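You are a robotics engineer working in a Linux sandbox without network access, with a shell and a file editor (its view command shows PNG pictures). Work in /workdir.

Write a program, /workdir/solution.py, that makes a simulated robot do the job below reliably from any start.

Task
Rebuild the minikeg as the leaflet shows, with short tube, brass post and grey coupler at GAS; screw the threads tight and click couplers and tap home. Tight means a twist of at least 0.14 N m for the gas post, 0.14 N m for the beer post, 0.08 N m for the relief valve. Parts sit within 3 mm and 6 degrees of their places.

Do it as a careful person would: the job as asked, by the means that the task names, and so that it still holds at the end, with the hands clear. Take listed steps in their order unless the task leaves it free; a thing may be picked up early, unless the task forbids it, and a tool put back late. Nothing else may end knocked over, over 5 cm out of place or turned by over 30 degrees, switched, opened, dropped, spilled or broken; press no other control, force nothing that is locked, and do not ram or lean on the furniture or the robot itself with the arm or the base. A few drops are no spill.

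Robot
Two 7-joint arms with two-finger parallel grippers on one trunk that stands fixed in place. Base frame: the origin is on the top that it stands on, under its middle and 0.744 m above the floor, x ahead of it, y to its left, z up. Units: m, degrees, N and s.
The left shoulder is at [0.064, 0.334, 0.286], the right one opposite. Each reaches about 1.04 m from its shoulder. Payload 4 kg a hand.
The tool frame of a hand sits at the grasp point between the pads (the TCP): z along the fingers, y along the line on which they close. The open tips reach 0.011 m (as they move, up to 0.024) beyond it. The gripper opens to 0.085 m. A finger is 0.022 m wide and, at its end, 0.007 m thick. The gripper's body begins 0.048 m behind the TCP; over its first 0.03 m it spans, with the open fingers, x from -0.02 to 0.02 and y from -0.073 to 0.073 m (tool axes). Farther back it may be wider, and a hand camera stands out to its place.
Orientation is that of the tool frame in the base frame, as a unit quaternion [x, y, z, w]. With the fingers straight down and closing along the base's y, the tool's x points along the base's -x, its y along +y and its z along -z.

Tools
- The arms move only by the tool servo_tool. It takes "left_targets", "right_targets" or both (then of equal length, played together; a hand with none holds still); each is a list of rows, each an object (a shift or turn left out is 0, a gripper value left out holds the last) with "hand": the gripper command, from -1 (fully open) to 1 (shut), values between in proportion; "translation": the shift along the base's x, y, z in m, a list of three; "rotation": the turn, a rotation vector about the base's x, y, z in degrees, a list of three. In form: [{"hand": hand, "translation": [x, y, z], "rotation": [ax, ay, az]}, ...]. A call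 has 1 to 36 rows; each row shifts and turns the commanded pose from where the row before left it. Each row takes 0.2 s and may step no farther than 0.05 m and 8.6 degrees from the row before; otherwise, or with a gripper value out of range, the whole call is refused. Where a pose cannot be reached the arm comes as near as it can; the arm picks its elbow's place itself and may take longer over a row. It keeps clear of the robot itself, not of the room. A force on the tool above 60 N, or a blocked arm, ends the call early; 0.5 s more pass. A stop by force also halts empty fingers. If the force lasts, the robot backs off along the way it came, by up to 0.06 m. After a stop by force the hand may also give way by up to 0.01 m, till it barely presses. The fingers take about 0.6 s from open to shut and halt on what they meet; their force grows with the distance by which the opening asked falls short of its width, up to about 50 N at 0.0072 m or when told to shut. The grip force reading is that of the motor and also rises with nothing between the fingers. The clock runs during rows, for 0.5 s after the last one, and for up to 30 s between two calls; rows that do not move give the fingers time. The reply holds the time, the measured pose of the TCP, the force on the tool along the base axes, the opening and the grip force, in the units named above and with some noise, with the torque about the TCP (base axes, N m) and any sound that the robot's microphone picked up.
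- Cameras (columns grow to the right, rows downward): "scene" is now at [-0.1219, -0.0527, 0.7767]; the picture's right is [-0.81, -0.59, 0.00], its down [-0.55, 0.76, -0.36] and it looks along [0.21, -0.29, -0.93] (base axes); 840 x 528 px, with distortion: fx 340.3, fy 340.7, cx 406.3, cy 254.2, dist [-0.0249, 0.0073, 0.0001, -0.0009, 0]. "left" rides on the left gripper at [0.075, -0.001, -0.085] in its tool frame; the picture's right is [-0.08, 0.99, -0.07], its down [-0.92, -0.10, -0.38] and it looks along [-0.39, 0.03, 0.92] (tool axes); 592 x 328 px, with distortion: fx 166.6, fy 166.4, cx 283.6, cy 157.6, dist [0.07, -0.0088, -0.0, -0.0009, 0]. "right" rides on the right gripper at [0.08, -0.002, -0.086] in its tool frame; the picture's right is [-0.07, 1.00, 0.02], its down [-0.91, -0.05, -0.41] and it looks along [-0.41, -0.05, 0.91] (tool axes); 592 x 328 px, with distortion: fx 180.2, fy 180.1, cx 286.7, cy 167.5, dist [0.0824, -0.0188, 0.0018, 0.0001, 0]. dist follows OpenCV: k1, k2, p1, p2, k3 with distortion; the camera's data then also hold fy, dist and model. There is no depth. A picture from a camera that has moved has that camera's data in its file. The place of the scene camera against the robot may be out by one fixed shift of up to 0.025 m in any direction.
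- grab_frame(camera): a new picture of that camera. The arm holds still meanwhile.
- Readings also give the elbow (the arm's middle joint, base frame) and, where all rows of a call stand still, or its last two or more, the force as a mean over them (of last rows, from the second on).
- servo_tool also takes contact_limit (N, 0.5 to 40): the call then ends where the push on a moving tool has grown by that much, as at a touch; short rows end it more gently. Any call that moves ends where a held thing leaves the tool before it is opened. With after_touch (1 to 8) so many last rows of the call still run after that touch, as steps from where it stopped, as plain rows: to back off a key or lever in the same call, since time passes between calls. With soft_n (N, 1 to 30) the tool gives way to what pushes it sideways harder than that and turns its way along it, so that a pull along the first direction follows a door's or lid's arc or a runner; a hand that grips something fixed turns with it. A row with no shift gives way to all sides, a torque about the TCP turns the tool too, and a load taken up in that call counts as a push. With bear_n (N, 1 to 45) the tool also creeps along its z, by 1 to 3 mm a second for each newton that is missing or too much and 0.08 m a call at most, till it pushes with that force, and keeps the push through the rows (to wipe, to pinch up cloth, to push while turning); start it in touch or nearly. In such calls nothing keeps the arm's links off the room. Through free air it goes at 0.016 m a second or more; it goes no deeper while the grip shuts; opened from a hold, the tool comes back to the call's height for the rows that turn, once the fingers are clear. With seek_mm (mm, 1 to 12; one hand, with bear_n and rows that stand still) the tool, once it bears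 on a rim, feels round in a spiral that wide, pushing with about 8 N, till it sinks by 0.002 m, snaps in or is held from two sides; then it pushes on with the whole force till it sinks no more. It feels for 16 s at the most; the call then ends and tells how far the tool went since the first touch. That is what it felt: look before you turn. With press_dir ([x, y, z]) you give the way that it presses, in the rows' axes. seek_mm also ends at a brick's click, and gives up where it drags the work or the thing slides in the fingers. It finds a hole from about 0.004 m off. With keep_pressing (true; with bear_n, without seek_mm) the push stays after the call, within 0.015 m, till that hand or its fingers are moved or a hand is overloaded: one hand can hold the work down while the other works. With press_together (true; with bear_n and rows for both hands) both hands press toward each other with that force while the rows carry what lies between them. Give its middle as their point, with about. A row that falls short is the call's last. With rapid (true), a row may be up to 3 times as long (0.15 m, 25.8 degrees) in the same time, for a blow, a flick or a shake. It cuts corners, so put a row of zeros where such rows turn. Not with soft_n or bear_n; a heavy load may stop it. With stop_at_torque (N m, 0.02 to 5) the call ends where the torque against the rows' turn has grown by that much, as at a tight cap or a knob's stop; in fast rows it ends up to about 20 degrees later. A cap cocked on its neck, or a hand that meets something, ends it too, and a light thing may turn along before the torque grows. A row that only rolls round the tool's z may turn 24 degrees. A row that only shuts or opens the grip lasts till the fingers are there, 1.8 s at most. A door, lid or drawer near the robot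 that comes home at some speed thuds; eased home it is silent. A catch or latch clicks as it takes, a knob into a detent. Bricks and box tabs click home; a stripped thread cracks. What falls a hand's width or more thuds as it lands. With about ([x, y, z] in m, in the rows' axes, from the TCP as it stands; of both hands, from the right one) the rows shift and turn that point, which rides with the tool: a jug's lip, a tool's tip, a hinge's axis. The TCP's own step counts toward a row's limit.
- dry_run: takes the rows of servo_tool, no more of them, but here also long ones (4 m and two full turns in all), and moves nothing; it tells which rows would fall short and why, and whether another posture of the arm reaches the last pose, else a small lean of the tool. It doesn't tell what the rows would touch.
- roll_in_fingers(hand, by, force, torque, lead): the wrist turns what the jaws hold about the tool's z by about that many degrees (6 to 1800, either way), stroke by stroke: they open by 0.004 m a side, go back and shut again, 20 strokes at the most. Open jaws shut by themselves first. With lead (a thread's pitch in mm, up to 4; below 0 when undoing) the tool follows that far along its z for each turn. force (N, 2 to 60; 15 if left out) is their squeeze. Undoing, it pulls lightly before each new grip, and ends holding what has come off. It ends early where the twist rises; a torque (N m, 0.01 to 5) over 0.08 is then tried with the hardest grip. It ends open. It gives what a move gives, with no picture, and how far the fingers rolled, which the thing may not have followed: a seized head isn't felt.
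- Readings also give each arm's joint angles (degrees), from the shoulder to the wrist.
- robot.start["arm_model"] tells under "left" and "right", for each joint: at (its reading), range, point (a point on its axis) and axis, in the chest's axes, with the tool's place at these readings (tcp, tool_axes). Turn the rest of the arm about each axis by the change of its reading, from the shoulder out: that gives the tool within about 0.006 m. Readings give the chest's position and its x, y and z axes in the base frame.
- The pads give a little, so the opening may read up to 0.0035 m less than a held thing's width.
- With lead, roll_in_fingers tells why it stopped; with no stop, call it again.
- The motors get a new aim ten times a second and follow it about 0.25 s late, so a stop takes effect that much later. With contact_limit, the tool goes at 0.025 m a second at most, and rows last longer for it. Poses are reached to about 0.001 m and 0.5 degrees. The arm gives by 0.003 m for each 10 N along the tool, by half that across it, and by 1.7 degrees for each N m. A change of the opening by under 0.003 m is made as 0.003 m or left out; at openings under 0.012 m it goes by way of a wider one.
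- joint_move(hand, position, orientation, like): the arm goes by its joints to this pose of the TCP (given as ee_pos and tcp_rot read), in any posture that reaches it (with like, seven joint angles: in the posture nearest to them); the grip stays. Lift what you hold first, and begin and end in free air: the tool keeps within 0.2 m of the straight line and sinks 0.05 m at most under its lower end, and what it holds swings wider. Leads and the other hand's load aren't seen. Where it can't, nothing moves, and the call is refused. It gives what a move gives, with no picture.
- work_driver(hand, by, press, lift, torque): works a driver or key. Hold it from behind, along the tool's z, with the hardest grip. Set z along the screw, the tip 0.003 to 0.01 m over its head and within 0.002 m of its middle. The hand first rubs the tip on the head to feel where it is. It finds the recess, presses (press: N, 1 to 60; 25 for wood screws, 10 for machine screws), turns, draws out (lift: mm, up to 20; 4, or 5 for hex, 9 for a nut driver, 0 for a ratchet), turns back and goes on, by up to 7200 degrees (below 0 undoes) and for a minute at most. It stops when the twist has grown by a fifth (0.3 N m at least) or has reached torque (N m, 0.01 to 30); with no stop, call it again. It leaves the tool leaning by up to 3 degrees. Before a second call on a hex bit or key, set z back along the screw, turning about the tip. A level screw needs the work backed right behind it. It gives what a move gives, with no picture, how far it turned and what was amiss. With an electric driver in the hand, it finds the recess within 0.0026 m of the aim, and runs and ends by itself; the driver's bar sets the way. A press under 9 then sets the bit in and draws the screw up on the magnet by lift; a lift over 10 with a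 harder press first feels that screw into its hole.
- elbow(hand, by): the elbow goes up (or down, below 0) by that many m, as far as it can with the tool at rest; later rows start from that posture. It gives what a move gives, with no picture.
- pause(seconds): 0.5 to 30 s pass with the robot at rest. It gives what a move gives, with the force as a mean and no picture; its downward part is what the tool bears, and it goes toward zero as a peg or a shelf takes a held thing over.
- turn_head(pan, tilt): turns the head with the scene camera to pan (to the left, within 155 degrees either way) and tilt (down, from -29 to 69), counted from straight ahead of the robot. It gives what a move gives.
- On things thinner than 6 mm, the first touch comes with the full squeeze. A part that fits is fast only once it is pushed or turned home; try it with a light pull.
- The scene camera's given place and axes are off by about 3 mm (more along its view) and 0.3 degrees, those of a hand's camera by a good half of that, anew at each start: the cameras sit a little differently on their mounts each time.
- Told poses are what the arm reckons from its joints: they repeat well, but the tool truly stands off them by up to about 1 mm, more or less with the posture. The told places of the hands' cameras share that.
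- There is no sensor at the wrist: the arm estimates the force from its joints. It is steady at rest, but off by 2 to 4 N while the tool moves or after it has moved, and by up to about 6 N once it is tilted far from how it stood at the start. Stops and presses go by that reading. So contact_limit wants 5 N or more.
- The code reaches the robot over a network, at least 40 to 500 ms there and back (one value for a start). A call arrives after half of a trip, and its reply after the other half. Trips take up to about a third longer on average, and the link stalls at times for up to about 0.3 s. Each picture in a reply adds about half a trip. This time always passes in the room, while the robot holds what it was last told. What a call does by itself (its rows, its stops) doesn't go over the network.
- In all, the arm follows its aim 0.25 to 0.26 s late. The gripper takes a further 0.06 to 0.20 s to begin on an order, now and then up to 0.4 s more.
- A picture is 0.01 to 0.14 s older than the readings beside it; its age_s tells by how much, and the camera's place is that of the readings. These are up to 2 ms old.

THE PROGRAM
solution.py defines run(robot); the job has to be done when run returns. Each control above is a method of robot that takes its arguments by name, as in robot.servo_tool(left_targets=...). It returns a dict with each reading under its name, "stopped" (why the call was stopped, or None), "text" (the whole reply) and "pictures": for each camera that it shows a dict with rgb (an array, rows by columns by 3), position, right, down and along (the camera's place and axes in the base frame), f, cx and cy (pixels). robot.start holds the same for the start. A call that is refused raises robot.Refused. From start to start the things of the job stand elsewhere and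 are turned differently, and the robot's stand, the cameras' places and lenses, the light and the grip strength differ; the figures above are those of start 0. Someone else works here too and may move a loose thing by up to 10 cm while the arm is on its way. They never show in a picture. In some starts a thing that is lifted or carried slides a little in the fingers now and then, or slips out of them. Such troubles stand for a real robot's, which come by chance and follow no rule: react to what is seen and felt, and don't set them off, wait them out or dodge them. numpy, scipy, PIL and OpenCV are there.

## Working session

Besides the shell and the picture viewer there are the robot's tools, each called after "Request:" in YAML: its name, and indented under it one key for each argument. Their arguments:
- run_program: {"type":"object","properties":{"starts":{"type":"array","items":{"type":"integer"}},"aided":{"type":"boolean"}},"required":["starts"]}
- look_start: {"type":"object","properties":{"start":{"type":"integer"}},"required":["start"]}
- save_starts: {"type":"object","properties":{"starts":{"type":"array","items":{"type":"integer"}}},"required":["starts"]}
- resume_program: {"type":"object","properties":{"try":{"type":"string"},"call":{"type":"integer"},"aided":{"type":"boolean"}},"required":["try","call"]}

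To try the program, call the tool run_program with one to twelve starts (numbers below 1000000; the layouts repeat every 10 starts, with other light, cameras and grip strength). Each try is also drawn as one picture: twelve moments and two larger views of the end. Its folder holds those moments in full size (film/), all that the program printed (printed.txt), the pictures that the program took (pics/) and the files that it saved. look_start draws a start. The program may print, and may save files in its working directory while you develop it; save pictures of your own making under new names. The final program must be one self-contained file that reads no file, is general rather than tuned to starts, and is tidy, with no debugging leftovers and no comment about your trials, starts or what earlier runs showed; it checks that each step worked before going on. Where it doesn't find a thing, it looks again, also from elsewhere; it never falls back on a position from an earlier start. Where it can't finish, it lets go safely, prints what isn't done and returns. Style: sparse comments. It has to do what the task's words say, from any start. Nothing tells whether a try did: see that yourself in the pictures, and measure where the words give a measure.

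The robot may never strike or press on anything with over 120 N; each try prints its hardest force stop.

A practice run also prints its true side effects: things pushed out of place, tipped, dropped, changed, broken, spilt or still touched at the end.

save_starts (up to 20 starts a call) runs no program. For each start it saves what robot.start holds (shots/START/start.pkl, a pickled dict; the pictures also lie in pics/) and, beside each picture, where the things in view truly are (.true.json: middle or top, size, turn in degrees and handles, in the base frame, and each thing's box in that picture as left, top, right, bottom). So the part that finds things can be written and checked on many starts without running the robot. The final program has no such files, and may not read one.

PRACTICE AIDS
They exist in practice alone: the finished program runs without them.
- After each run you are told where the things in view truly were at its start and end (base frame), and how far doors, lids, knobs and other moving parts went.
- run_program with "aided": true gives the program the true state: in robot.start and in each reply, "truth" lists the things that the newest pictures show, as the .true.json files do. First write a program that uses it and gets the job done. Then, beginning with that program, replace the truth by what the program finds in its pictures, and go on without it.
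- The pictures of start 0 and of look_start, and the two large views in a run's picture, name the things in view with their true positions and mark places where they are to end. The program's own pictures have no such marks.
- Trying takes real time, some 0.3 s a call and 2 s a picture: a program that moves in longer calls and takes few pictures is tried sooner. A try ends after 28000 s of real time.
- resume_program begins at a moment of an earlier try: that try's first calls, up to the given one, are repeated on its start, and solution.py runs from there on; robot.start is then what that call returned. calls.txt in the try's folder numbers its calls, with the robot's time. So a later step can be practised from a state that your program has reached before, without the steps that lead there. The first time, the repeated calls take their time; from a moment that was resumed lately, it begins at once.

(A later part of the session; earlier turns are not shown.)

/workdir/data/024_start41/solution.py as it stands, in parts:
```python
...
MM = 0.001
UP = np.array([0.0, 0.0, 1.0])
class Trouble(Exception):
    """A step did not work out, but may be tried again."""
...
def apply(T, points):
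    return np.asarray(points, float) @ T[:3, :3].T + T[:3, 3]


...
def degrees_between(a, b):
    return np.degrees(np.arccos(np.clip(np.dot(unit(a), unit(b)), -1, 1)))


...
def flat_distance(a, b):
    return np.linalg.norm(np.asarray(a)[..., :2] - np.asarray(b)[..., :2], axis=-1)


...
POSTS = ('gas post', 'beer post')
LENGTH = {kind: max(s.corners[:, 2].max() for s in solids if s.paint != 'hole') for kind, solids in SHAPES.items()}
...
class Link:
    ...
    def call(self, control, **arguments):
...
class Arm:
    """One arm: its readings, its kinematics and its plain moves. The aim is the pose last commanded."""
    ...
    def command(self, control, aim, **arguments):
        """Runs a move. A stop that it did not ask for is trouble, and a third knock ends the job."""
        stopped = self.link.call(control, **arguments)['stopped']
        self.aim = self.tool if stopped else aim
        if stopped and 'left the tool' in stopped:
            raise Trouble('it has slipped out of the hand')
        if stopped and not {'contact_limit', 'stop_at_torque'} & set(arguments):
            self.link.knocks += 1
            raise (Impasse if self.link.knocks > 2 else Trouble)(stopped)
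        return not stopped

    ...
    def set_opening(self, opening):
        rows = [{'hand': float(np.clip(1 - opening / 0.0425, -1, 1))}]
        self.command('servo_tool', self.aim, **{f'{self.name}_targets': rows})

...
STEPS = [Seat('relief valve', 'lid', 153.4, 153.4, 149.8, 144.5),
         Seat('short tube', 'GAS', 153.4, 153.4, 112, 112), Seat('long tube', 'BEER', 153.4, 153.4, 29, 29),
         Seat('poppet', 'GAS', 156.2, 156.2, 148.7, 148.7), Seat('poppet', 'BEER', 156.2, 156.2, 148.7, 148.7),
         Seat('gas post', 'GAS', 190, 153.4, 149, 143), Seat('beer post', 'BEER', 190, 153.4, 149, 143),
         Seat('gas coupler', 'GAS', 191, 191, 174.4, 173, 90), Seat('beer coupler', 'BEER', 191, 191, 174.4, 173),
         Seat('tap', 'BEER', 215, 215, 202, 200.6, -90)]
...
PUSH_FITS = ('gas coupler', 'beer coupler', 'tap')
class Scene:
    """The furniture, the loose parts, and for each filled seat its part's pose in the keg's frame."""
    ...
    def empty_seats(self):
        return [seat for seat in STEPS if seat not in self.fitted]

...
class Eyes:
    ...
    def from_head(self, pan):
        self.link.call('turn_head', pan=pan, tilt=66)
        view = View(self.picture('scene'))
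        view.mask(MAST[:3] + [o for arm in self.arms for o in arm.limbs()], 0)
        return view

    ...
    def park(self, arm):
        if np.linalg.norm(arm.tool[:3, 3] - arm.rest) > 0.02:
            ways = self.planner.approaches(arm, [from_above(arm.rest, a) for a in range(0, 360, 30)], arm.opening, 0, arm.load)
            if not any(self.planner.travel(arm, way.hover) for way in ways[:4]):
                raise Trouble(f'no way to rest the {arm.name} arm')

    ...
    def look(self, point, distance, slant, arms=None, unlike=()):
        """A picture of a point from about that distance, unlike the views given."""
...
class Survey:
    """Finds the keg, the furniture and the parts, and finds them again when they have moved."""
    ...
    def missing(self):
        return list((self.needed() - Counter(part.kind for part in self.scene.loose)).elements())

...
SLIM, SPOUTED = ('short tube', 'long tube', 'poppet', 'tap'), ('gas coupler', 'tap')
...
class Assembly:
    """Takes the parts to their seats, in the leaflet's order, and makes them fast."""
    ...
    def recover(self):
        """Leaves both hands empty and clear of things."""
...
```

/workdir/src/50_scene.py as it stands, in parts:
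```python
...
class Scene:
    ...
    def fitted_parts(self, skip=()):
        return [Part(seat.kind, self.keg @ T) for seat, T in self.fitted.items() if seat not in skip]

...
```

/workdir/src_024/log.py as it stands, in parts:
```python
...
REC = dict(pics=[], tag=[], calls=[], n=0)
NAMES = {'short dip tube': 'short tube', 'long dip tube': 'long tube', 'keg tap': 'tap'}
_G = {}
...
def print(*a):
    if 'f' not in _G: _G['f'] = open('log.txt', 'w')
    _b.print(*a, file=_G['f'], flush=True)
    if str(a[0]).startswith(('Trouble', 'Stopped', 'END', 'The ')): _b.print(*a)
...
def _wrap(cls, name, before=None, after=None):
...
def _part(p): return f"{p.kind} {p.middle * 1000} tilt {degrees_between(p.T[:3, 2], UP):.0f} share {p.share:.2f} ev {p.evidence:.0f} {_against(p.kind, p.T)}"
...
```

```bash
cd /workdir && cat src/80_assembly.py src/90_run.py src/log.py
```

```text
# ---------------------------------------------------------------- putting the keg together

PITCH, FIRM_PUSH = 1.5, 50
SPOUT, SPOUT_WIDTH = np.array([31, 0, 30]) * MM, 7 * MM


class Assembly:
    """Takes the parts to their seats, in the leaflet's order, and makes them fast."""

    def __init__(self, survey, tactics):
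        self.survey, self.tactics = survey, tactics
        self.eyes, self.arms, self.scene = survey.eyes, survey.arms, survey.scene
        self.origin, self.first_sag = None, 0.0

    def complete(self):
        rounds, troubles = Counter(), Counter()
        while self.scene.empty_seats():
            seat = self.scene.empty_seats()[0]
            rounds[seat] += 1
            if rounds[seat] > 14 or max(troubles.values(), default=0) > 4:
                raise Impasse(f'the {seat.kind} could not be fitted')
            try:
                self.advance(seat)
            except Trouble as trouble:
                print(f'Trouble with the {seat.kind}: {trouble}')
                troubles[seat, str(trouble)] += 1
                self.recover()
                with suppress(Trouble):
                    self.survey.audit()

    def advance(self, seat):
        """Fits a part, or moves it to where it can be gripped better."""
        self.survey.search()
        if seat in self.scene.fitted:
            return
        parts = [part for part in self.scene.loose if part.kind == seat.kind]
        if not parts:
            raise Impasse(f'the {seat.kind} is not in sight')
        for part in parts:
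            if move := self.tactics.choose(part, seat):
                self.pick(part, move)
                return self.set_down(move.way.arm, move.places) if move.places else self.fit(move.way.arm, seat)
        self.push_clear(parts[0])

    def push_clear(self, part):
        try:
            way, shift = self.tactics.shove(part)
            way.arm.set_opening(0)
            if self.eyes.go([way]).arm.feel(way.goal):
                way.arm.feel(pose(shift) @ way.goal)
            way.arm.rise(HOVER)
        finally:
            self.survey.doubt(part)
        self.survey.doubt(replace(part, T=pose(shift) @ part.T))

    def recover(self):
        """Leaves both hands empty and clear of things."""
        for arm in self.arms:
            with suppress(Trouble):
                foot = apply(arm.tool, arm.load.T[:3, 3] if arm.load else np.zeros(3))
                if foot[2] < 0.3:
                    in_keg = arm.load and flat_distance(foot, self.scene.keg[:3, 3]) < KEG_RADIUS
                    arm.rise(max(0.05, 0.18 - foot[2] if in_keg else 0))
                if arm.load:
                    self.set_down(arm, [self.origin])
            with suppress(Trouble):
                if arm.load:
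                    self.check_grip(arm)
                    arm.feel(raised(arm.aim, self.scene.table_z - arm.aim[2, 3]))
                    self.put_off(arm)

    def pick(self, part, move):
        arm, grip = move.way.arm, move.grip
        arm.set_opening(grip.opening)
        self.eyes.go([move.way])
        self.survey.confirm(arm, part)
        goal = part.T @ inverse(grip.T)
        arm.settle(raised(goal, HOVER))
        if not arm.feel(goal):
            self.survey.doubt(part)
            raise Trouble('the hand met something on its way down')
        arm.set_opening(0)
        if not -5 * MM < arm.opening - grip.width < 3 * MM:
            self.survey.doubt(part)
            arm.set_opening(grip.opening)
            raise Trouble('the fingers did not close on it')
        self.scene.loose.remove(part)
        arm.load, self.origin = grip, part.T
        self.first_sag = np.clip(self.survey.sag(arm), 0, 2 * MM)
        arm.rise(HOVER)

    def check_grip(self, arm):
        if arm.opening < 2 * MM:
            self.survey.lose(arm.tool[:3, 3])
            arm.load = None
            raise Trouble('it is no longer in the hand')

    def set_down(self, arm, places):
        self.check_grip(arm)
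        way = self.eyes.go(self.tactics.setdowns(arm, arm.load, places))
        arm.feel(raised(way.goal, 6 * MM))
        self.put_off(arm)

    def put_off(self, arm):
        """Lets go of the held part on what is just below it."""
        arm.lower(0.016)
        grip, arm.load = arm.load, None
        self.survey.doubt(Part(grip.kind, arm.tool @ grip.T))
        arm.set_opening(grip.opening)
        arm.rise(HOVER)

    def fit(self, arm, seat):
        scene, clicks = self.scene, arm.link.clicks
        if not any(self.insert(arm, seat, self.line_up(arm, seat)) for _ in range(2)):
            raise Trouble('it does not go in')
        grip, arm.load = arm.load, None
        if seat.kind in PUSH_FITS and grip.slant > 1:
            scene.loose.append(Part(seat.kind, self.homed(seat, arm.tool @ grip.T), SINKS[seat.kind]))
        else:
            if seat.kind in TWISTS:
                self.screw(arm, seat, grip)
            elif seat.kind in PUSH_FITS:
                self.press(arm, seat, grip, clicks)
            scene.fill(seat, self.homed(seat, arm.tool @ grip.T))
        arm.set_opening(grip.opening)
        arm.rise(HOVER)
        view = self.eyes.from_hand(arm, scene.table_z + 0.151)
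        self.survey.sight_keg(view)
        self.survey.audit([view])
        if seat in scene.fitted and seat.kind in SPOUTED:
            self.align(seat)

    def homed(self, seat, T):
        """The pose of a part that is home in its seat, and turned as in T."""
        return pose(seat.at(self.scene, seat.home)[:3, 3]) @ spin('z', heading(T[:3, 0]))

    def line_up(self, arm, seat):
        """Brings the held part over its seat; gives the lowest pose to which the hand can take it."""
        scene = self.scene
        for _ in range(3):
            way = self.eyes.go(self.tactics.fittings(arm, arm.load, seat))
            self.check_grip(arm)
            target = inverse(scene.keg) @ way.goal @ arm.load.T
            slid = self.survey.sag(arm) - self.first_sag
            if slid > 1.2 * MM:
                arm.load = replace(arm.load, T=arm.load.T @ pose(-slid * UP))
            view = self.eyes.from_hand(arm, scene.table_z + 0.151)
            if self.survey.sight_keg(view):
                return scene.keg @ target
            self.survey.follow_keg()
        raise Trouble('the keg is not where it was seen')

    def insert(self, arm, seat, target):
        """Lowers the held part into its seat, pecking round the deepest spot for the opening; tells whether it is in."""
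        lowest = (target[2, 3] - self.scene.table_z) / MM
        floor, over = max(seat.rests, lowest), seat.rim + 4.5
        entry = min(seat.rim - floor, 9)

        def at(height, offset=0):
            return pose(offset + (height - lowest) * MM * UP) @ target @ inverse(arm.load.T)

        def foot():
            return ((arm.tool @ arm.load.T)[2, 3] - self.scene.table_z) / MM
        height, untried, best, deepest = seat.clear + 10, list(disc(4 * MM, 1.1 * MM)), np.zeros(3), np.inf
        for _ in range(21):
            offset = untried.pop(flat_distance(untried, best).argmin())
            arm.settle(at(height, offset))
            if arm.feel(at(over, offset)):
                arm.lower((over - seat.rim + entry) * MM, 3 * MM if seat.kind in PUSH_FITS else LIGHT_GIVE)
            if foot() < seat.rim - entry / 2:
                if foot() > floor + 8:
                    arm.feel(at(floor + 3, offset))
                arm.lower((foot() - lowest) * MM)
                return True
            if foot() < deepest - 0.3:
                best, deepest = offset, foot()
            height = max(foot() + 2, over)
            arm.slide(at(height, offset))
        arm.settle(at(seat.clear + 10))
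        return False

    def screw(self, arm, seat, grip):
        start, travel = arm.aim, seat.rests - seat.home
        stroke = max(int(self.tactics.stroke(arm, arm.joints, grip.opening, seat)), 60)
        for rolled in range(stroke, 3600, stroke):
            if stopped := arm.roll(stroke, TWISTS[seat.kind], PITCH):
                break
            arm.slide(raised(start, -min(PITCH * rolled / 360, travel - 1) * MM))
        if 'nothing' in stopped:
            self.survey.lose(start[:3, 3])
            raise Trouble('it has fallen off its thread')
        if 'twist' not in stopped or PITCH * rolled / 360 < travel - 3:
            raise Impasse(f'the {seat.kind} does not screw down tight')

    def press(self, arm, seat, grip, clicks):
        """Pushes a part till there is one more click than these: by the grip first, then with shut fingers on its top."""
        above = raised(arm.aim, LENGTH[seat.kind] - grip.free_length() + 0.01)
        for _ in range(3):
            bottom = arm.tool[2, 3] - 0.02
            while arm.link.clicks <= clicks and arm.force < FIRM_PUSH and arm.give < 0.04 and arm.tool[2, 3] > bottom:
                arm.slide(raised(arm.aim, -1.5 * MM))
            arm.ease_off()
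            arm.set_opening(grip.opening)
            if arm.link.clicks > clicks:
                return
            arm.settle(above)
            arm.set_opening(0)
        raise Impasse(f'the {seat.kind} does not click home')

    def align(self, seat):
        """Pinches a fitted part's spout between the pads, and turns it the way that the leaflet shows."""
        scene, error, opening = self.scene, 0, 0.04
        holds = [from_above(SPOUT, side) @ spin('y', lean) @ pose((5 * MM - tip_reach(SPOUT_WIDTH)) * UP)
                 for side in (0, 180) for lean in (0, 15, -15, 30, -30)]
        for _ in range(5):
            turns = np.linspace(0, error, 1 + int(abs(error) / 10))[::-1][:7]
            scene.fill(seat, seat.at(scene, seat.home, turns[0]))
            way = self.eyes.go(self.eyes.handiest(seat.at(scene, seat.home, turns[0]) @ holds, opening, 0.06))
            arm = way.arm
            arm.set_opening(opening)
            self.survey.sight_keg(self.eyes.from_hand(arm, scene.table_z + 0.151))
            path = [seat.at(scene, seat.home, turn) @ holds[way.index] for turn in turns]
            arm.settle(raised(path[0], 0.05))
            if arm.feel(path[0]):
                arm.set_opening(0)
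            pinched = abs(arm.opening - SPOUT_WIDTH) < 4 * MM
            turned = pinched and all(arm.slide(T, stop_at_torque=0.5) and arm.miss(T) < 5 * MM for T in path[1:])
            arm.set_opening(opening)
            arm.rise(0.06)
            if turned and turns[-1] == 0:
                return scene.fill(seat, seat.at(scene, seat.home))
            error = self.survey.spout_error(seat)
        print(f'The {seat.kind} may not point the right way')


def run(robot):
    link = Link(robot)
    arms, scene = [Arm(link, 'left'), Arm(link, 'right')], Scene()
    planner = Planner(arms, scene)
    survey = Survey(Eyes(link, arms, planner))
    assembly = Assembly(survey, Tactics(planner))
    try:
        survey.room()
        assembly.complete()
    except (Trouble, Impasse) as trouble:
        print(f'Stopped: {trouble}. Not fitted:', ', '.join(f'{seat.kind} ({seat.port})' for seat in scene.empty_seats()))
        with suppress(Impasse):
            assembly.recover()
    for arm in arms:
        with suppress(Trouble, Impasse):
            survey.eyes.park(arm)


import pickle, time as _time, traceback as _tb
np.set_printoptions(precision=1, suppress=True, linewidth=200)
REC = dict(pics=[], tag=[], calls=[], n=0)
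NAMES = {'short dip tube': 'short tube', 'long dip tube': 'long tube', 'keg tap': 'tap'}
_G = {}
import builtins as _b
def print(*a):
    if 'f' not in _G: _G['f'] = open('log.txt', 'w')
    _b.print(*a, file=_G['f'], flush=True)
    if str(a[0]).startswith(('Trouble', 'Stopped', 'END', 'The ')): _b.print(*a)
_call = Link.call
def _logged(self, control, **a):
    REC['n'] += 1; _G['link'] = self
    if self.readings['clock'] > 3500: raise SystemError('dev time cap')
    reply = _call(self, control, **a)
    REC['calls'].append((REC['n'], control, a, '/'.join(REC['tag']), {k: v for k, v in reply.items() if k not in ('pictures', 'text')}))
    if control == 'grab_frame':
        e = _G['eyes']; sc = e.scene
        REC['pics'].append(dict(camera=a['camera'], n=REC['n'], tag='/'.join(REC['tag']), truth=reply.get('truth'), read={k: v for k, v in self.readings.items() if k.endswith(('ee_pos', 'tcp_rot', 'width', 'angles', 'clock'))},
            load={m.name: m.load and dict(vars(m.load)) for m in e.arms}, fix={m.name: m.camera_fix for m in e.arms}, scene=(sc.table_z, sc.table, sc.leaflet, None if sc.keg is None else sc.keg.copy()),
            blocks=[(b.T, b.half) for b in sc.blocks], loose=[(p.kind, p.T, p.buried) for p in sc.loose], fitted=[(STEPS.index(s), T) for s, T in sc.fitted.items()]))
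        for m in e.arms:
            if m.load and m.name == a['camera'] and reply.get('truth'): print('      load truth', m.load.kind, 'pic', len(REC['pics']), 'open %.1f' % (m.opening * 1000), _against(m.load.kind, m.tool @ m.load.T, m.tool))
    extra = [l for l in reply.get('text', '').split('\n') if l and not l.startswith(('clock', 'left_', 'right_', 'chest ', 'head pan', 'left joints allow', 'right joints allow', 'stops so far', 'strokes'))]
    if control == 'roll_in_fingers':
        m = _G['eyes'].arms[a['hand'] == 'right']; _G['rolled'] = _G.get('rolled', 0) + reply.get('fingers rolled', 0)
        extra = [] if len(extra) == 1 and _G['rolled'] > 130 else extra + [f"sum {_G['rolled']} q7 {np.degrees(m.joints[6]):.0f} open {m.opening * 1000:.1f} at {m.tool[:3, 3] * 1000} F {m.reading('ft_force')}"]
    if extra and control != 'grab_frame': print('      [%d %s]' % (REC['n'], control), ' | '.join(extra)[:400])
    return reply
Link.call = _logged
def _against(kind, T, frame=np.eye(4)):
    ts = [t for t in _G['link'].readings.get('truth') or [] if NAMES.get(t['name'], t['name']) == kind]
    if not ts: return ''
    c = apply(T, [{'gas coupler': 0.0095, 'tap': 0.02}.get(kind, 0), 0, LENGTH[kind] / 2]); t = min(ts, key=lambda t: np.linalg.norm(t['centre'] - c))
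    yaw = ' yaw %.0f' % ((t['yaw'] - 90 - heading(T[:3, 0]) + 180) % 360 - 180) if kind in SPOUTED and T[2, 2] > .9 else ''
    return f"true-mine {frame[:3, :3].T @ (t['centre'] - c) * 1000} tilt {t['tilt']}/{degrees_between(T[:3, 2], UP):.0f}{yaw}"
def _wrap(cls, name, before=None, after=None):
    f = getattr(cls, name, None)
    if f is None: return
    def g(self, *a, **k):
        REC['tag'].append(name)
        if before: print('  ' * (len(REC['tag']) - 1) + f"{name} t={_G['link'].readings['clock']:.0f} n={REC['n']} pic={len(REC['pics'])}", before(self, *a))
        try: r = f(self, *a, **k)
        finally: REC['tag'].pop()
        if after: print('  ' * (len(REC['tag']) + 1) + name + ' ->', after(self, r, *a))
        return r
    setattr(cls, name, g)
_init = Eyes.__init__
def _eyes(self, link, *a): _G['eyes'] = self; _G['link'] = link; REC['start'] = dict(link.robot.start); _init(self, link, *a)
Eyes.__init__ = _eyes
def _part(p): return f"{p.kind} {p.middle * 1000} tilt {degrees_between(p.T[:3, 2], UP):.0f} share {p.share:.2f} ev {p.evidence:.0f} {_against(p.kind, p.T)}"
def _ex0(s, site, kinds): _G['known'] = list(s.scene.loose); return f'{site.spot * 1000} {site.depth:.3f} promise {site.promise:.2f}'
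def _delta(A, B): return f"{(B - A)[:3, 3] * 1000} {np.degrees(turn_between(A, B))}"
def _keg(s, T):
    t = [t for t in _G['link'].readings.get('truth') or [] if t['name'] == 'party minikeg']
    return f"{T[:3, 3] * 1000} {heading(T[:3, 0]):.1f} " + (f"true {t[0]['centre'][:2]} {t[0]['foot_top_z'][0]} {t[0]['yaw']}" if t else '')
def _c0(s, arm, part): _G['T'] = part.middle; return ''
def _s0(s, *a): _G['rolled'] = 0; return ''
def _l0(s, arm, *a): _G['L'] = arm.load.T; return ''
_wrap(Survey, 'calibrate', lambda s: '', lambda s, r: _keg(s, s.scene.keg) + ''.join(' ' + _delta(np.eye(4), m.camera_fix) for m in s.arms))
_wrap(Survey, 'touch', None, lambda s, r, tops: f'{r * 1000:.1f} seen {tops[0][2] * 1000:.1f}')
_wrap(Assembly, 'align', lambda s, seat: _against(seat.kind, seat.at(s.scene, seat.home)))
_wrap(Survey, 'search')
_wrap(Survey, 'busy_sites', lambda s, v, a: f'{a.spot * 1000} {a.radius} {s.missing()}', lambda s, r, *a: [round(float(q.promise), 2) for q in r])
_wrap(Survey, 'examine', _ex0, lambda s, r, *a: r and _part(r))
_wrap(Survey, 'confirm', _c0, lambda s, r, arm, p: f"moved {(p.middle - _G['T']) * 1000} {_against(p.kind, p.T)}")
def _k0(s, v): _G['K'] = s.scene.keg
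_sk = Survey.sight_keg
def _sight(s, v):
    K = s.scene.keg; r = _sk(s, v); print('      sight_keg', r, _delta(K, s.scene.keg) + ' %.2f %.0f' % support([v], s.scene.keg_solids(), s.scene.keg)); return r
Survey.sight_keg = _sight
_wrap(Survey, 'sag', None, lambda s, r, arm: '%.1f' % (r * 1000))
_wrap(Survey, 'shows_seated', None, lambda s, r, v, seat: f'{seat.kind} {seat.port} {r}')
_wrap(Survey, 'spout_error', None, lambda s, r, seat: f'{r:.1f} ' + _against(seat.kind, seat.at(s.scene, seat.home)))
_wrap(Survey, 'audit')
_wrap(Survey, 'follow_keg', lambda s: '', lambda s, r: _keg(s, s.scene.keg))
_low = Arm.lower
def _lower(m, *a):
    r = _low(m, *a)
    if m.load and 'insert' in REC['tag']: print('        lower', r, 'foot', (inverse(_G['eyes'].scene.keg) @ m.tool @ m.load.T)[:3, 3] * 1000, 'F', m.reading('ft_force'), 'n', REC['n'])
    return r
Arm.lower = _lower
_ease = Arm.ease_off
def _ease_off(m):
    if 'press' in REC['tag']: print('        pressed give %.1f' % (m.give * 1000), 'z %.1f' % (m.tool[2, 3] * 1000), 'F', m.reading('ft_force'))
    _ease(m)
Arm.ease_off = _ease_off
_wrap(Assembly, 'insert')
_wrap(Assembly, 'press', lambda s, arm, *a: 'z %.1f' % (arm.tool[2, 3] * 1000))
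_wrap(Eyes, 'sweep')
_wrap(Assembly, 'advance', lambda s, seat: f'{seat.kind} {seat.port}')
_wrap(Assembly, 'pick', lambda s, p, m: f'{p.kind} {m.way.arm.name} slant {m.grip.slant:.0f} open {m.grip.opening * 1000:.0f} q {np.degrees(m.way.posture).round()}')
_wrap(Assembly, 'set_down', lambda s, *a: '')
_wrap(Assembly, 'fit', lambda s, *a: '', lambda s, r, arm, seat: _against(seat.kind, seat.at(s.scene, seat.home)))
_wrap(Assembly, 'screw', _s0)
_wrap(Assembly, 'recover', lambda s, *a: '')
_run = run
def run(robot):
    t0 = _time.process_time()
    try: _run(robot)
    except Exception as e: print('CRASH', _tb.format_exc()); _b.print('CRASH', repr(e))
    finally:
        pickle.dump(REC, open('rec.pkl', 'wb')); print('END t=%.0f calls %d pics %d cpu %.0f' % (_G['link'].readings['clock'], REC['n'], len(REC['pics']), _time.process_time() - t0))
```

```bash
cd /workdir && cat dev.py mk.sh ed.py slips.py && python slips.py 024 | tail -12; ls data | tr '\n' ' '; df -h /workdir | tail -1; python - <<'E'
import pickle
r=pickle.load(open('data/024_start53/rec.pkl','rb'))
p=r['pics'][30]
for t in p['truth'][:12]: print(t)
E
```

```text
import glob, pickle, sys, os
for _f in sorted(glob.glob('/workdir/src/[1-8][0-9]_*.py')):
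    exec(compile(open(_f).read(), _f, 'exec'))
def tool_of(r, h):
    T = pose(r[h + '_ee_pos']); T[:3, :3] = Rotation.from_quat(r[h + '_tcp_rot']).as_matrix(); return T
def load0(f, h):
    d = pickle.load(open(f, 'rb')); v = View(d, tool_of(d['read'], h) if h != 'scene' else None); v.d = d; return v
def overlay(v, items, at, half=45, sc=4, gamma=0.8, label='', flip=False, edges=False):
    u = v.project(np.array(at)); s = -sc if flip else sc
    M = np.array([[s, 0, sc * half - s * u[0]], [0, s, sc * half - s * u[1]]], float)
    src = v.rgb[:, :, ::-1]
    if edges:
        e = v.tensor[..., 0] + v.tensor[..., 2]; src = np.repeat((255 * e / (e + 12))[..., None], 3, 2)
    im = cv2.warpAffine(np.ascontiguousarray(src), M, (int(2 * half * sc),) * 2, flags=cv2.INTER_CUBIC)
    im = (255 * np.clip(im / 255., 0, 1) ** gamma).astype(np.uint8)
    for solids, T in items:
        _, uv, n, w, outer = v.edges_of(solids, T)
        ok = sample(v.usable, uv) > 0.9
        for p, o, k in zip(uv @ M[:, :2].T + M[:, 2], outer, ok):
            x, y = np.round(p).astype(int)
            if 0 <= x < im.shape[1] - 1 and 0 <= y < im.shape[0] - 1: im[y:y + 1, x:x + 1] = ((0, 255, 0) if o else (255, 255, 0)) if k else (0, 0, 255)
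    cv2.putText(im, label, (3, 14), 0, 0.45, (0, 255, 255), 1)
    return im
def grid(ims, n):
    ims = list(ims)
    while len(ims) % n: ims.append(ims[0] * 0)
    return np.vstack([np.hstack(ims[i:i + n]) for i in range(0, len(ims), n)])
import json
from PIL import Image
def sets(tag): return sorted(glob.glob(f'/workdir/data/{tag}_start*'), key=lambda s: int(s.split('start')[-1]))
CAMFIX = pickle.load(open('/workdir/camfix.pkl', 'rb'))
def picture_files(run):
    return [f for f in sorted(glob.glob(run + '/pics/*.png'), key=lambda f: int(os.path.basename(f).split('_')[0])) if not os.path.basename(f).startswith('000_')]
def read_picture(f):
    d = json.load(open(f[:-4] + '.json')); d['rgb'] = np.array(Image.open(f).convert('RGB')); return d
def load_set(run, want=lambda p: True, fixed=True):
    rec = pickle.load(open(run + '/rec.pkl', 'rb')); out = []
    files = picture_files(run); assert len(files) == len(rec['pics']), (len(files), len(rec['pics']))
    for f, p in zip(files, rec['pics']):
        if not want(p): continue
        h = p['camera']; d = read_picture(f)
        v = View(d, tool_of(p['read'], h) if h != 'scene' else None); v.cam, v.tag, v.read, v.truth, v.file, v.d = h, p['tag'], p['read'], p['truth'], f, d
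        v.opening = p['read'].get(h + '_gripper_width'); out.append(v)
        if h != 'scene' and fixed:
            v.T = v.tool @ CAMFIX[run[-2:], h] @ inverse(v.tool) @ v.T
            v.mask(finger_boxes(v.tool, v.opening), 0)
    return out, list(rec['truth'].values())
KIND = {'short dip tube': 'short tube', 'long dip tube': 'long tube', 'keg tap': 'tap'}
np.set_printoptions(precision=2, suppress=True, linewidth=170)
def closeups(run):
    V, truth = load_set(run, lambda p: '[' in p['tag'])
    z = [t for t in truth if t['name'] == 'party minikeg'][0]['foot_top_z'][0]
    for t in truth:
        W = [v for v in V if v.tag == t['name'] + str(t['centre'])]
        if W: yield KIND.get(t['name'], t['name']), t, W, z

class FakeRobot:
    Refused = RuntimeError
def fake(run):
    rec = pickle.load(open(run + '/rec.pkl', 'rb')); r = FakeRobot(); r.start = rec['start']; link = Link(r)
    return link, [Arm(link, 'left'), Arm(link, 'right')]
def layout_truth(run):
    n = int(run.split('start')[-1]) % 10
    return list(pickle.load(open(glob.glob(f'/workdir/runs/00[67]_start2{n}')[0] + '/rec.pkl', 'rb'))['truth'].values())
class Sim(FakeRobot):
    """kinematic stand-in with dummy pictures"""
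    def joint_move(self, hand, position, orientation, like):
        self.t += np.abs(np.array(like) - self.link.readings[hand + '_joint angles']).max() / 17 + 1
        return {'stopped': None, hand + '_ee_pos': position, hand + '_tcp_rot': orientation, hand + '_joint angles': like}
    def grab_frame(self, camera):
        p = dict(self.start['pictures'][camera]); self.t += 0.5; self.n += 1
        if camera != 'scene':
            M = tool_of(self.link.readings, camera) @ inverse(tool_of(self.start, camera))
            p['position'] = apply(M, p['position'])
            for k in ('right', 'down', 'along'): p[k] = M[:3, :3] @ p[k]
        return {'pictures': {camera: p}, 'stopped': None}
def sim(run):
    rec = pickle.load(open(run + '/rec.pkl', 'rb')); r = Sim(); r.start = rec['start']; link = r.link = Link(r); r.t = r.n = 0
    arms = [Arm(link, 'left'), Arm(link, 'right')]; scene = Scene(); planner = Planner(arms, scene); eyes = Eyes(link, arms, planner)
    if 'scene' in rec: scene.table_z, scene.table, scene.leaflet, scene.keg = rec['scene']
    return r, eyes, rec

def load_new(run, want=lambda p: True):
    """views of an e5 data set, masked as the program would; and the scene"""
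    r, eyes, rec = sim(run); files = picture_files(run); assert len(files) == len(rec['pics']); out = []
    for a in eyes.arms: a.camera_fix = rec['fix'][a.name]
    for f, p in zip(files, rec['pics']):
        if p['camera'] == 'scene' or not want(p): continue
        eyes.link.readings.update(p['read']); eyes.picture = lambda c: read_picture(f)
        v = eyes.from_hand(eyes.arms[p['camera'] == 'right'], eyes.scene.table_z); v.tag, v.truth, v.file = p['tag'], p['truth'], f; out.append(v)
    return out, eyes.scene
def load_closeups(run):
    V, scene = load_new(run, lambda p: '[' in p['tag']); scene.blocks = [Obstacle(*b) for b in pickle.load(open(run + '/blocks.pkl', 'rb'))]
    for t in layout_truth(run):
        W = [v for v in V if v.tag == t['name'] + str(t['centre'])]
        if W and 'block' not in t['name']: yield KIND.get(t['name'], t['name']), t, W, scene
def staged(run):
    r, eyes, rec = sim(run); scene = eyes.scene; scene.blocks = [Obstacle(*b) for b in pickle.load(open(run + '/blocks.pkl', 'rb'))]
    F = pickle.load(open('/workdir/fits0.pkl', 'rb')) + pickle.load(open('/workdir/fits1.pkl', 'rb'))
    for f in F:
        if f[0] == run:
            if f[1] == f[2]: scene.loose.append(Part(f[1], f[3], f[4]))
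            else:
                t = [t for t in layout_truth(run) if t['name'] == f[1]][0]; scene.loose.append(Part(f[1], pose([*t['centre'][:2], scene.table_z]) @ resting(f[1], 90, 0)))
    for a in eyes.arms: eyes.park(a)
    return r, eyes

class Replay:
    """pictures of a run logged by src/log.py"""
    def __init__(self, run):
        self.run = run; self.r, self.eyes, self.rec = sim(run); self.scene = self.eyes.scene; self.files = picture_files(run); self.pics = self.rec['pics'][:len(self.files)]
    def state(self, i):
        p, sc, e = self.pics[i], self.scene, self.eyes
        e.link.readings.update(p['read']); sc.table_z, sc.table, sc.leaflet, sc.keg = p['scene']; sc.blocks = [Obstacle(*b) for b in p['blocks']]
        sc.loose = [Part(*q) for q in p['loose']]; sc.fitted = {STEPS[q[0] if len(q) == 2 else k]: q[1] if len(q) == 2 else inverse(sc.keg) @ q[1] for k, q in enumerate(p['fitted'])}
        for a in e.arms: a.camera_fix = p['fix'][a.name]; a.load = p['load'][a.name] and Grip(**p['load'][a.name])
        return p
    def view(self, i, level=None, fix_from=None):
        p = self.state(i); e = self.eyes; e.picture = lambda c: read_picture(self.files[i])
        if fix_from is not None:
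            for a in e.arms: a.camera_fix = self.pics[fix_from]['fix'][a.name]
        if p['camera'] == 'scene':
            self.r.turn_head = lambda **k: {}; v = e.from_head(0)
        else: v = e.from_hand(e.arms[p['camera'] == 'right'], self.scene.table_z if level is None else level)
        v.p = p; return v
    def find(self, tag): return [i for i, p in enumerate(self.pics) if p['tag'].endswith(tag)]
#!/bin/bash
cd /workdir; cat src/[1-9][0-9]_*.py "$@" > solution.py; python3 -m py_compile solution.py && wc -l solution.py
def edit(f, *pairs):
    s = open('/workdir/src/' + f).read()
    for a, b in zip(pairs[::2], pairs[1::2]):
        assert s.count(a) == 1, (f, a, s.count(a))
        s = s.replace(a, b)
    open('/workdir/src/' + f, 'w').write(s)
def between(f, a, b, new):
    s = open('/workdir/src/' + f).read()
    i = s.index(a); j = s.index(b, i + 1) if b else len(s)
    open('/workdir/src/' + f, 'w').write(s[:i] + new + s[j:])
from dev import *
for tag in sys.argv[1:]:
  for run in sets(tag):
    if not os.path.exists(run+'/rec.pkl'): continue
    rec=pickle.load(open(run+'/rec.pkl','rb')); calls=rec.get('calls',[]); pics=rec['pics']; picks=0
    for i,(n,c,a,tg,r) in enumerate(calls):
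        if c=='grab_frame' and tg.endswith('pick/confirm'): picks+=1
        if r.get('stopped') and 'left the tool' in r['stopped']:
            h=a.get('hand') or ('left' if 'left_targets' in a else 'right')
            j=[k for k in range(i) if calls[k][2].get(h+'_targets')==[{'hand':1.0}]][-1]; g=calls[j][4]
            p=[p for p in pics if p['n']<n][-1]; L=p['load'][h]
            print(run[-11:],'pick#',picks,L and L['kind'],'dt %.1f..%.1f'%(calls[i-1][4].get('clock',g['clock'])-g['clock'],r['clock']-g['clock']),'moved',(np.array(r[h+'_ee_pos'])-g[h+'_ee_pos'])*1000,'w',r[h+'_gripper_width'],r.get('heard'),c)
024_start48 pick# 14 beer coupler dt 4.0..5.9 moved [  41.1 -453.7  216.4] w 0.0 thud joint_move
024_start53 pick# 5 long tube dt 0.0..1.8 moved [ 0.1 -0.6 62.5] w 0.0 None servo_tool
013_start0 013_start1 013_start10 013_start13 013_start2 013_start3 013_start4 013_start5 013_start6 013_start7 013_start8 013_start9 016_start30 016_start31 016_start32 016_start33 016_start34 016_start35 016_start36 016_start37 016_start38 016_start39 017_start46 018_start40 018_start42 018_start44 018_start46 018_start48 019_start40 019_start41 019_start42 019_start44 019_start45 019_start47 020_start40 020_start43 020_start44 020_start46 023_start43 023_start44 024_start41 024_start45 024_start47 024_start48 024_start49 024_start53 /dev/vda        252G  5.6G   76G   7% /
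{'name': 'party minikeg', 'centre': [0.22, -0.076, 0.077], 'size': [0.192, 0.192, 0.155], 'yaw': -103.0, 'tilt': 0, 'foot_top_z': [-0.001, 0.155]}
{'name': 'short dip tube', 'centre': [0.138, 0.267, 0.021], 'size': [0.016, 0.016, 0.044], 'yaw': -143.0, 'tilt': 0, 'foot_top_z': [-0.001, 0.043]}
{'name': 'poppet', 'centre': [0.162, 0.225, 0.005], 'size': [0.012, 0.012, 0.041], 'yaw': 93.0, 'tilt': 90, 'foot_top_z': [-0.002, 0.012]}
{'name': 'long dip tube', 'centre': [0.221, -0.327, 0.067], 'size': [0.016, 0.016, 0.127], 'yaw': -170.0, 'tilt': 0, 'foot_top_z': [0.003, 0.13]}
{'name': 'poppet', 'centre': [0.251, -0.382, 0.053], 'size': [0.012, 0.012, 0.041], 'yaw': 23.0, 'tilt': 0, 'foot_top_z': [0.032, 0.073]}
{'name': 'gas post', 'centre': [0.034, 0.098, 0.012], 'size': [0.026, 0.03, 0.048], 'yaw': -1.0, 'tilt': 90, 'foot_top_z': [-0.001, 0.025]}
{'name': 'gas coupler', 'centre': [0.012, 0.212, 0.012], 'size': [0.033, 0.052, 0.042], 'yaw': -31.0, 'tilt': 93, 'foot_top_z': [-0.012, 0.036]}
{'name': 'beer post', 'centre': [0.007, -0.158, 0.012], 'size': [0.026, 0.03, 0.048], 'yaw': -6.0, 'tilt': 90, 'foot_top_z': [-0.001, 0.025]}
{'name': 'beer coupler', 'centre': [0.133, -0.262, 0.015], 'size': [0.033, 0.033, 0.042], 'yaw': -6.0, 'tilt': 94, 'foot_top_z': [-0.003, 0.033]}
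{'name': 'relief valve', 'centre': [0.189, 0.085, 0.009], 'size': [0.02, 0.02, 0.029], 'yaw': -126.0, 'tilt': 90, 'foot_top_z': [-0.004, 0.022]}
{'name': 'keg tap', 'centre': [0.263, -0.446, 0.061], 'size': [0.02, 0.06, 0.073], 'yaw': -61.0, 'tilt': 0, 'foot_top_z': [0.024, 0.097]}
{'name': 'high oak block', 'centre': [0.251, -0.382, 0.019], 'size': [0.19, 0.06, 0.04], 'yaw': -61.0, 'tilt': 0, 'foot_top_z': [-0.001, 0.039]}
```

```bash
cd /workdir && sed -i "s/if self.readings\['clock'\] > 3500/if self.readings['clock'] > _G.get('cap', 4500)/" src/log.py && cat > src/drop.py <<'E'


_G['cap'] = 6500
_D = dict(budget=None, done=set(), pending=None, skip=set())
def _rng():
    if 'rng' not in _D: _D['rng'] = np.random.default_rng(int(abs(REC['start']['pictures']['left']['f']) * 1000))
    return _D['rng']
_pick0 = Assembly.pick
def _pick(self, part, move):
    key = self.scene.empty_seats()[0]
    want = key not in _D['done'] and _rng().random() < (0.85 if part.kind in SLIM else 0.35)
    _D.update(budget=_rng().uniform(0.3, 9) if want else None, key=key)
    _pick0(self, part, move)
Assembly.pick = _pick
def _drop(arm):
    _D['done'].add(_D['key']); _D['budget'] = None
    at = apply(arm.tool @ arm.load.T, LENGTH[arm.load.kind] / 2 * UP)
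    _D['pending'] = dict(kind=arm.load.kind, at=at, pic=len(REC['pics']), t=_G['link'].readings['clock'], others=[p.middle for p in _G['eyes'].scene.loose + _G['eyes'].scene.fitted_parts() if p.kind == arm.load.kind])
    print('DROP', arm.load.kind, at * 1000)
    arm.set_opening(arm.load.width + 0.012); arm.link.call('pause', seconds=0.5); arm.set_opening(0)
    if arm.opening > 2 * MM: print('      still held'); _D['pending'] = None; return
    raise Trouble('it has slipped out of the hand')
_rise0, _swing0 = Arm.rise, Arm.swing
def _rise(arm, h):
    if arm.load and _D['budget'] is not None:
        if _D['budget'] < 1.8:
            part = max(h * _D['budget'] / 1.8, 0.03); _rise0(arm, part); _drop(arm); h -= part
        else: _D['budget'] -= 1.8
    _rise0(arm, h)
def _swing(arm, q, splits=2):
    if arm.load and _D['budget'] is not None and splits == 2:
        est = np.degrees(np.abs(q - arm.joints).max()) / 25 + 0.5
        if _D['budget'] < est:
            _swing0(arm, arm.joints + (q - arm.joints) * _D['budget'] / est, 1); _drop(arm)
        else: _D['budget'] -= est
    _swing0(arm, q, splits)
Arm.rise, Arm.swing = _rise, _swing
def _calm(cls, name):
    f = getattr(cls, name)
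    def g(*a): _D['budget'] = None; return f(*a)
    setattr(cls, name, g)
_calm(Assembly, 'insert'); _calm(Assembly, 'put_off'); _calm(Assembly, 'recover')
def _truth_of(d):
    for p in REC['pics'][:d['pic'] - 1:-1]:
        ts = [t for t in p['truth'] or [] if NAMES.get(t['name'], t['name']) == d['kind'] and all(np.linalg.norm(t['centre'] - o) > 0.008 for o in d['others'])]
        if ts: return ts[0]
_search0 = Survey.search
def _search(s):
    _search0(s)
    d, _D['pending'] = _D['pending'], None
    if not d: return
    sc, pics, dt = s.scene, len(REC['pics']) - d['pic'], _G['link'].readings['clock'] - d['t']
    mine = [p for p in sc.loose + sc.fitted_parts() if p.kind == d['kind'] and all(np.linalg.norm(p.middle - o) > 0.008 for o in d['others'])]
    t = _truth_of(d)
    if t is None:
        REC['tag'].append('devlook')
        with suppress(Trouble):
            for m in s.arms: s.eyes.park(m)
            for pan in (-50, 50, 0): s.eyes.from_head(pan)
        REC['tag'].pop(); t = _truth_of(d)
    err = np.inf
    if t and mine:
        c = apply(mine[0].T, [{'gas coupler': 0.0095, 'tap': 0.02}.get(d['kind'], 0), 0, LENGTH[d['kind']] / 2])
        err = np.linalg.norm(t['centre'] - c) * 1000 + max(abs(t['tilt'] - degrees_between(mine[0].T[:3, 2], UP)) - 8, 0)
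    line = f"RESULT {'ok ' if err < 4 else 'BAD'} {d['kind']} from z{d['at'][2] * 1000:.0f} " + (f"went {flat_distance(t['centre'], d['at']) * 1000:.0f} to {np.array(t['centre']) * 1000} tilt {t['tilt']}" if t else 'no truth') + f" err {err:.1f}" + (f" share {mine[0].share:.2f}" if mine else '') + f" pics {d['pic']}+{pics} dt {dt:.0f}"
    print(line)
    if err >= 4 and t and t['centre'][2] > -0.03:
        REC['tag'].append('devclose'); views = []
        with suppress(Trouble):
            for slant in (15, 35, 35): views.append(s.eyes.look(np.array(t['centre']), 0.16, slant, unlike=views))
        REC['tag'].pop()
Survey.search = _search
_empty0, _needed0, _complete0 = Scene.empty_seats, Survey.needed, Assembly.complete
Scene.empty_seats = lambda s: [q for q in _empty0(s) if q not in _D['skip']]
Survey.needed = lambda s: _needed0(s) - Counter(q.kind for q in _D['skip'] if q.kind not in _D.get('stuck', []))
def _complete(a):
    while True:
        try: return _complete0(a)
        except Impasse as e:
            if a.arms[0].link.knocks > 2: raise
            seat = a.scene.empty_seats()[0]; print('Stopped (dev goes on):', e); a.recover()
            if seat.kind not in a.survey.missing(): _D.setdefault('stuck', []).append(seat.kind)
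            _D['skip'].add(seat); a.survey.sweeps_left = 1
            if seat.kind in POSTS + PUSH_FITS:
                for q in STEPS[STEPS.index(seat) + 1:]:
                    if q.port == seat.port: _D['skip'].add(q); _D.setdefault('stuck', []).append(q.kind)
Assembly.complete = _complete
_wrap(Assembly, 'push_clear', lambda s, p: _part(p))
E
./mk.sh src/log.py src/drop.py && python -c "
import solution as s
print(s.Arm.rise, s.Survey.search)" && grep -n "Trouble" src/log.py
```

```text
2387 solution.py
<function _rise at 0x7ff8b3177240> <function _search at 0x7ff8b31776a0>
12:    if str(a[0]).startswith(('Trouble', 'Stopped', 'END', 'The ')): _b.print(*a)
```

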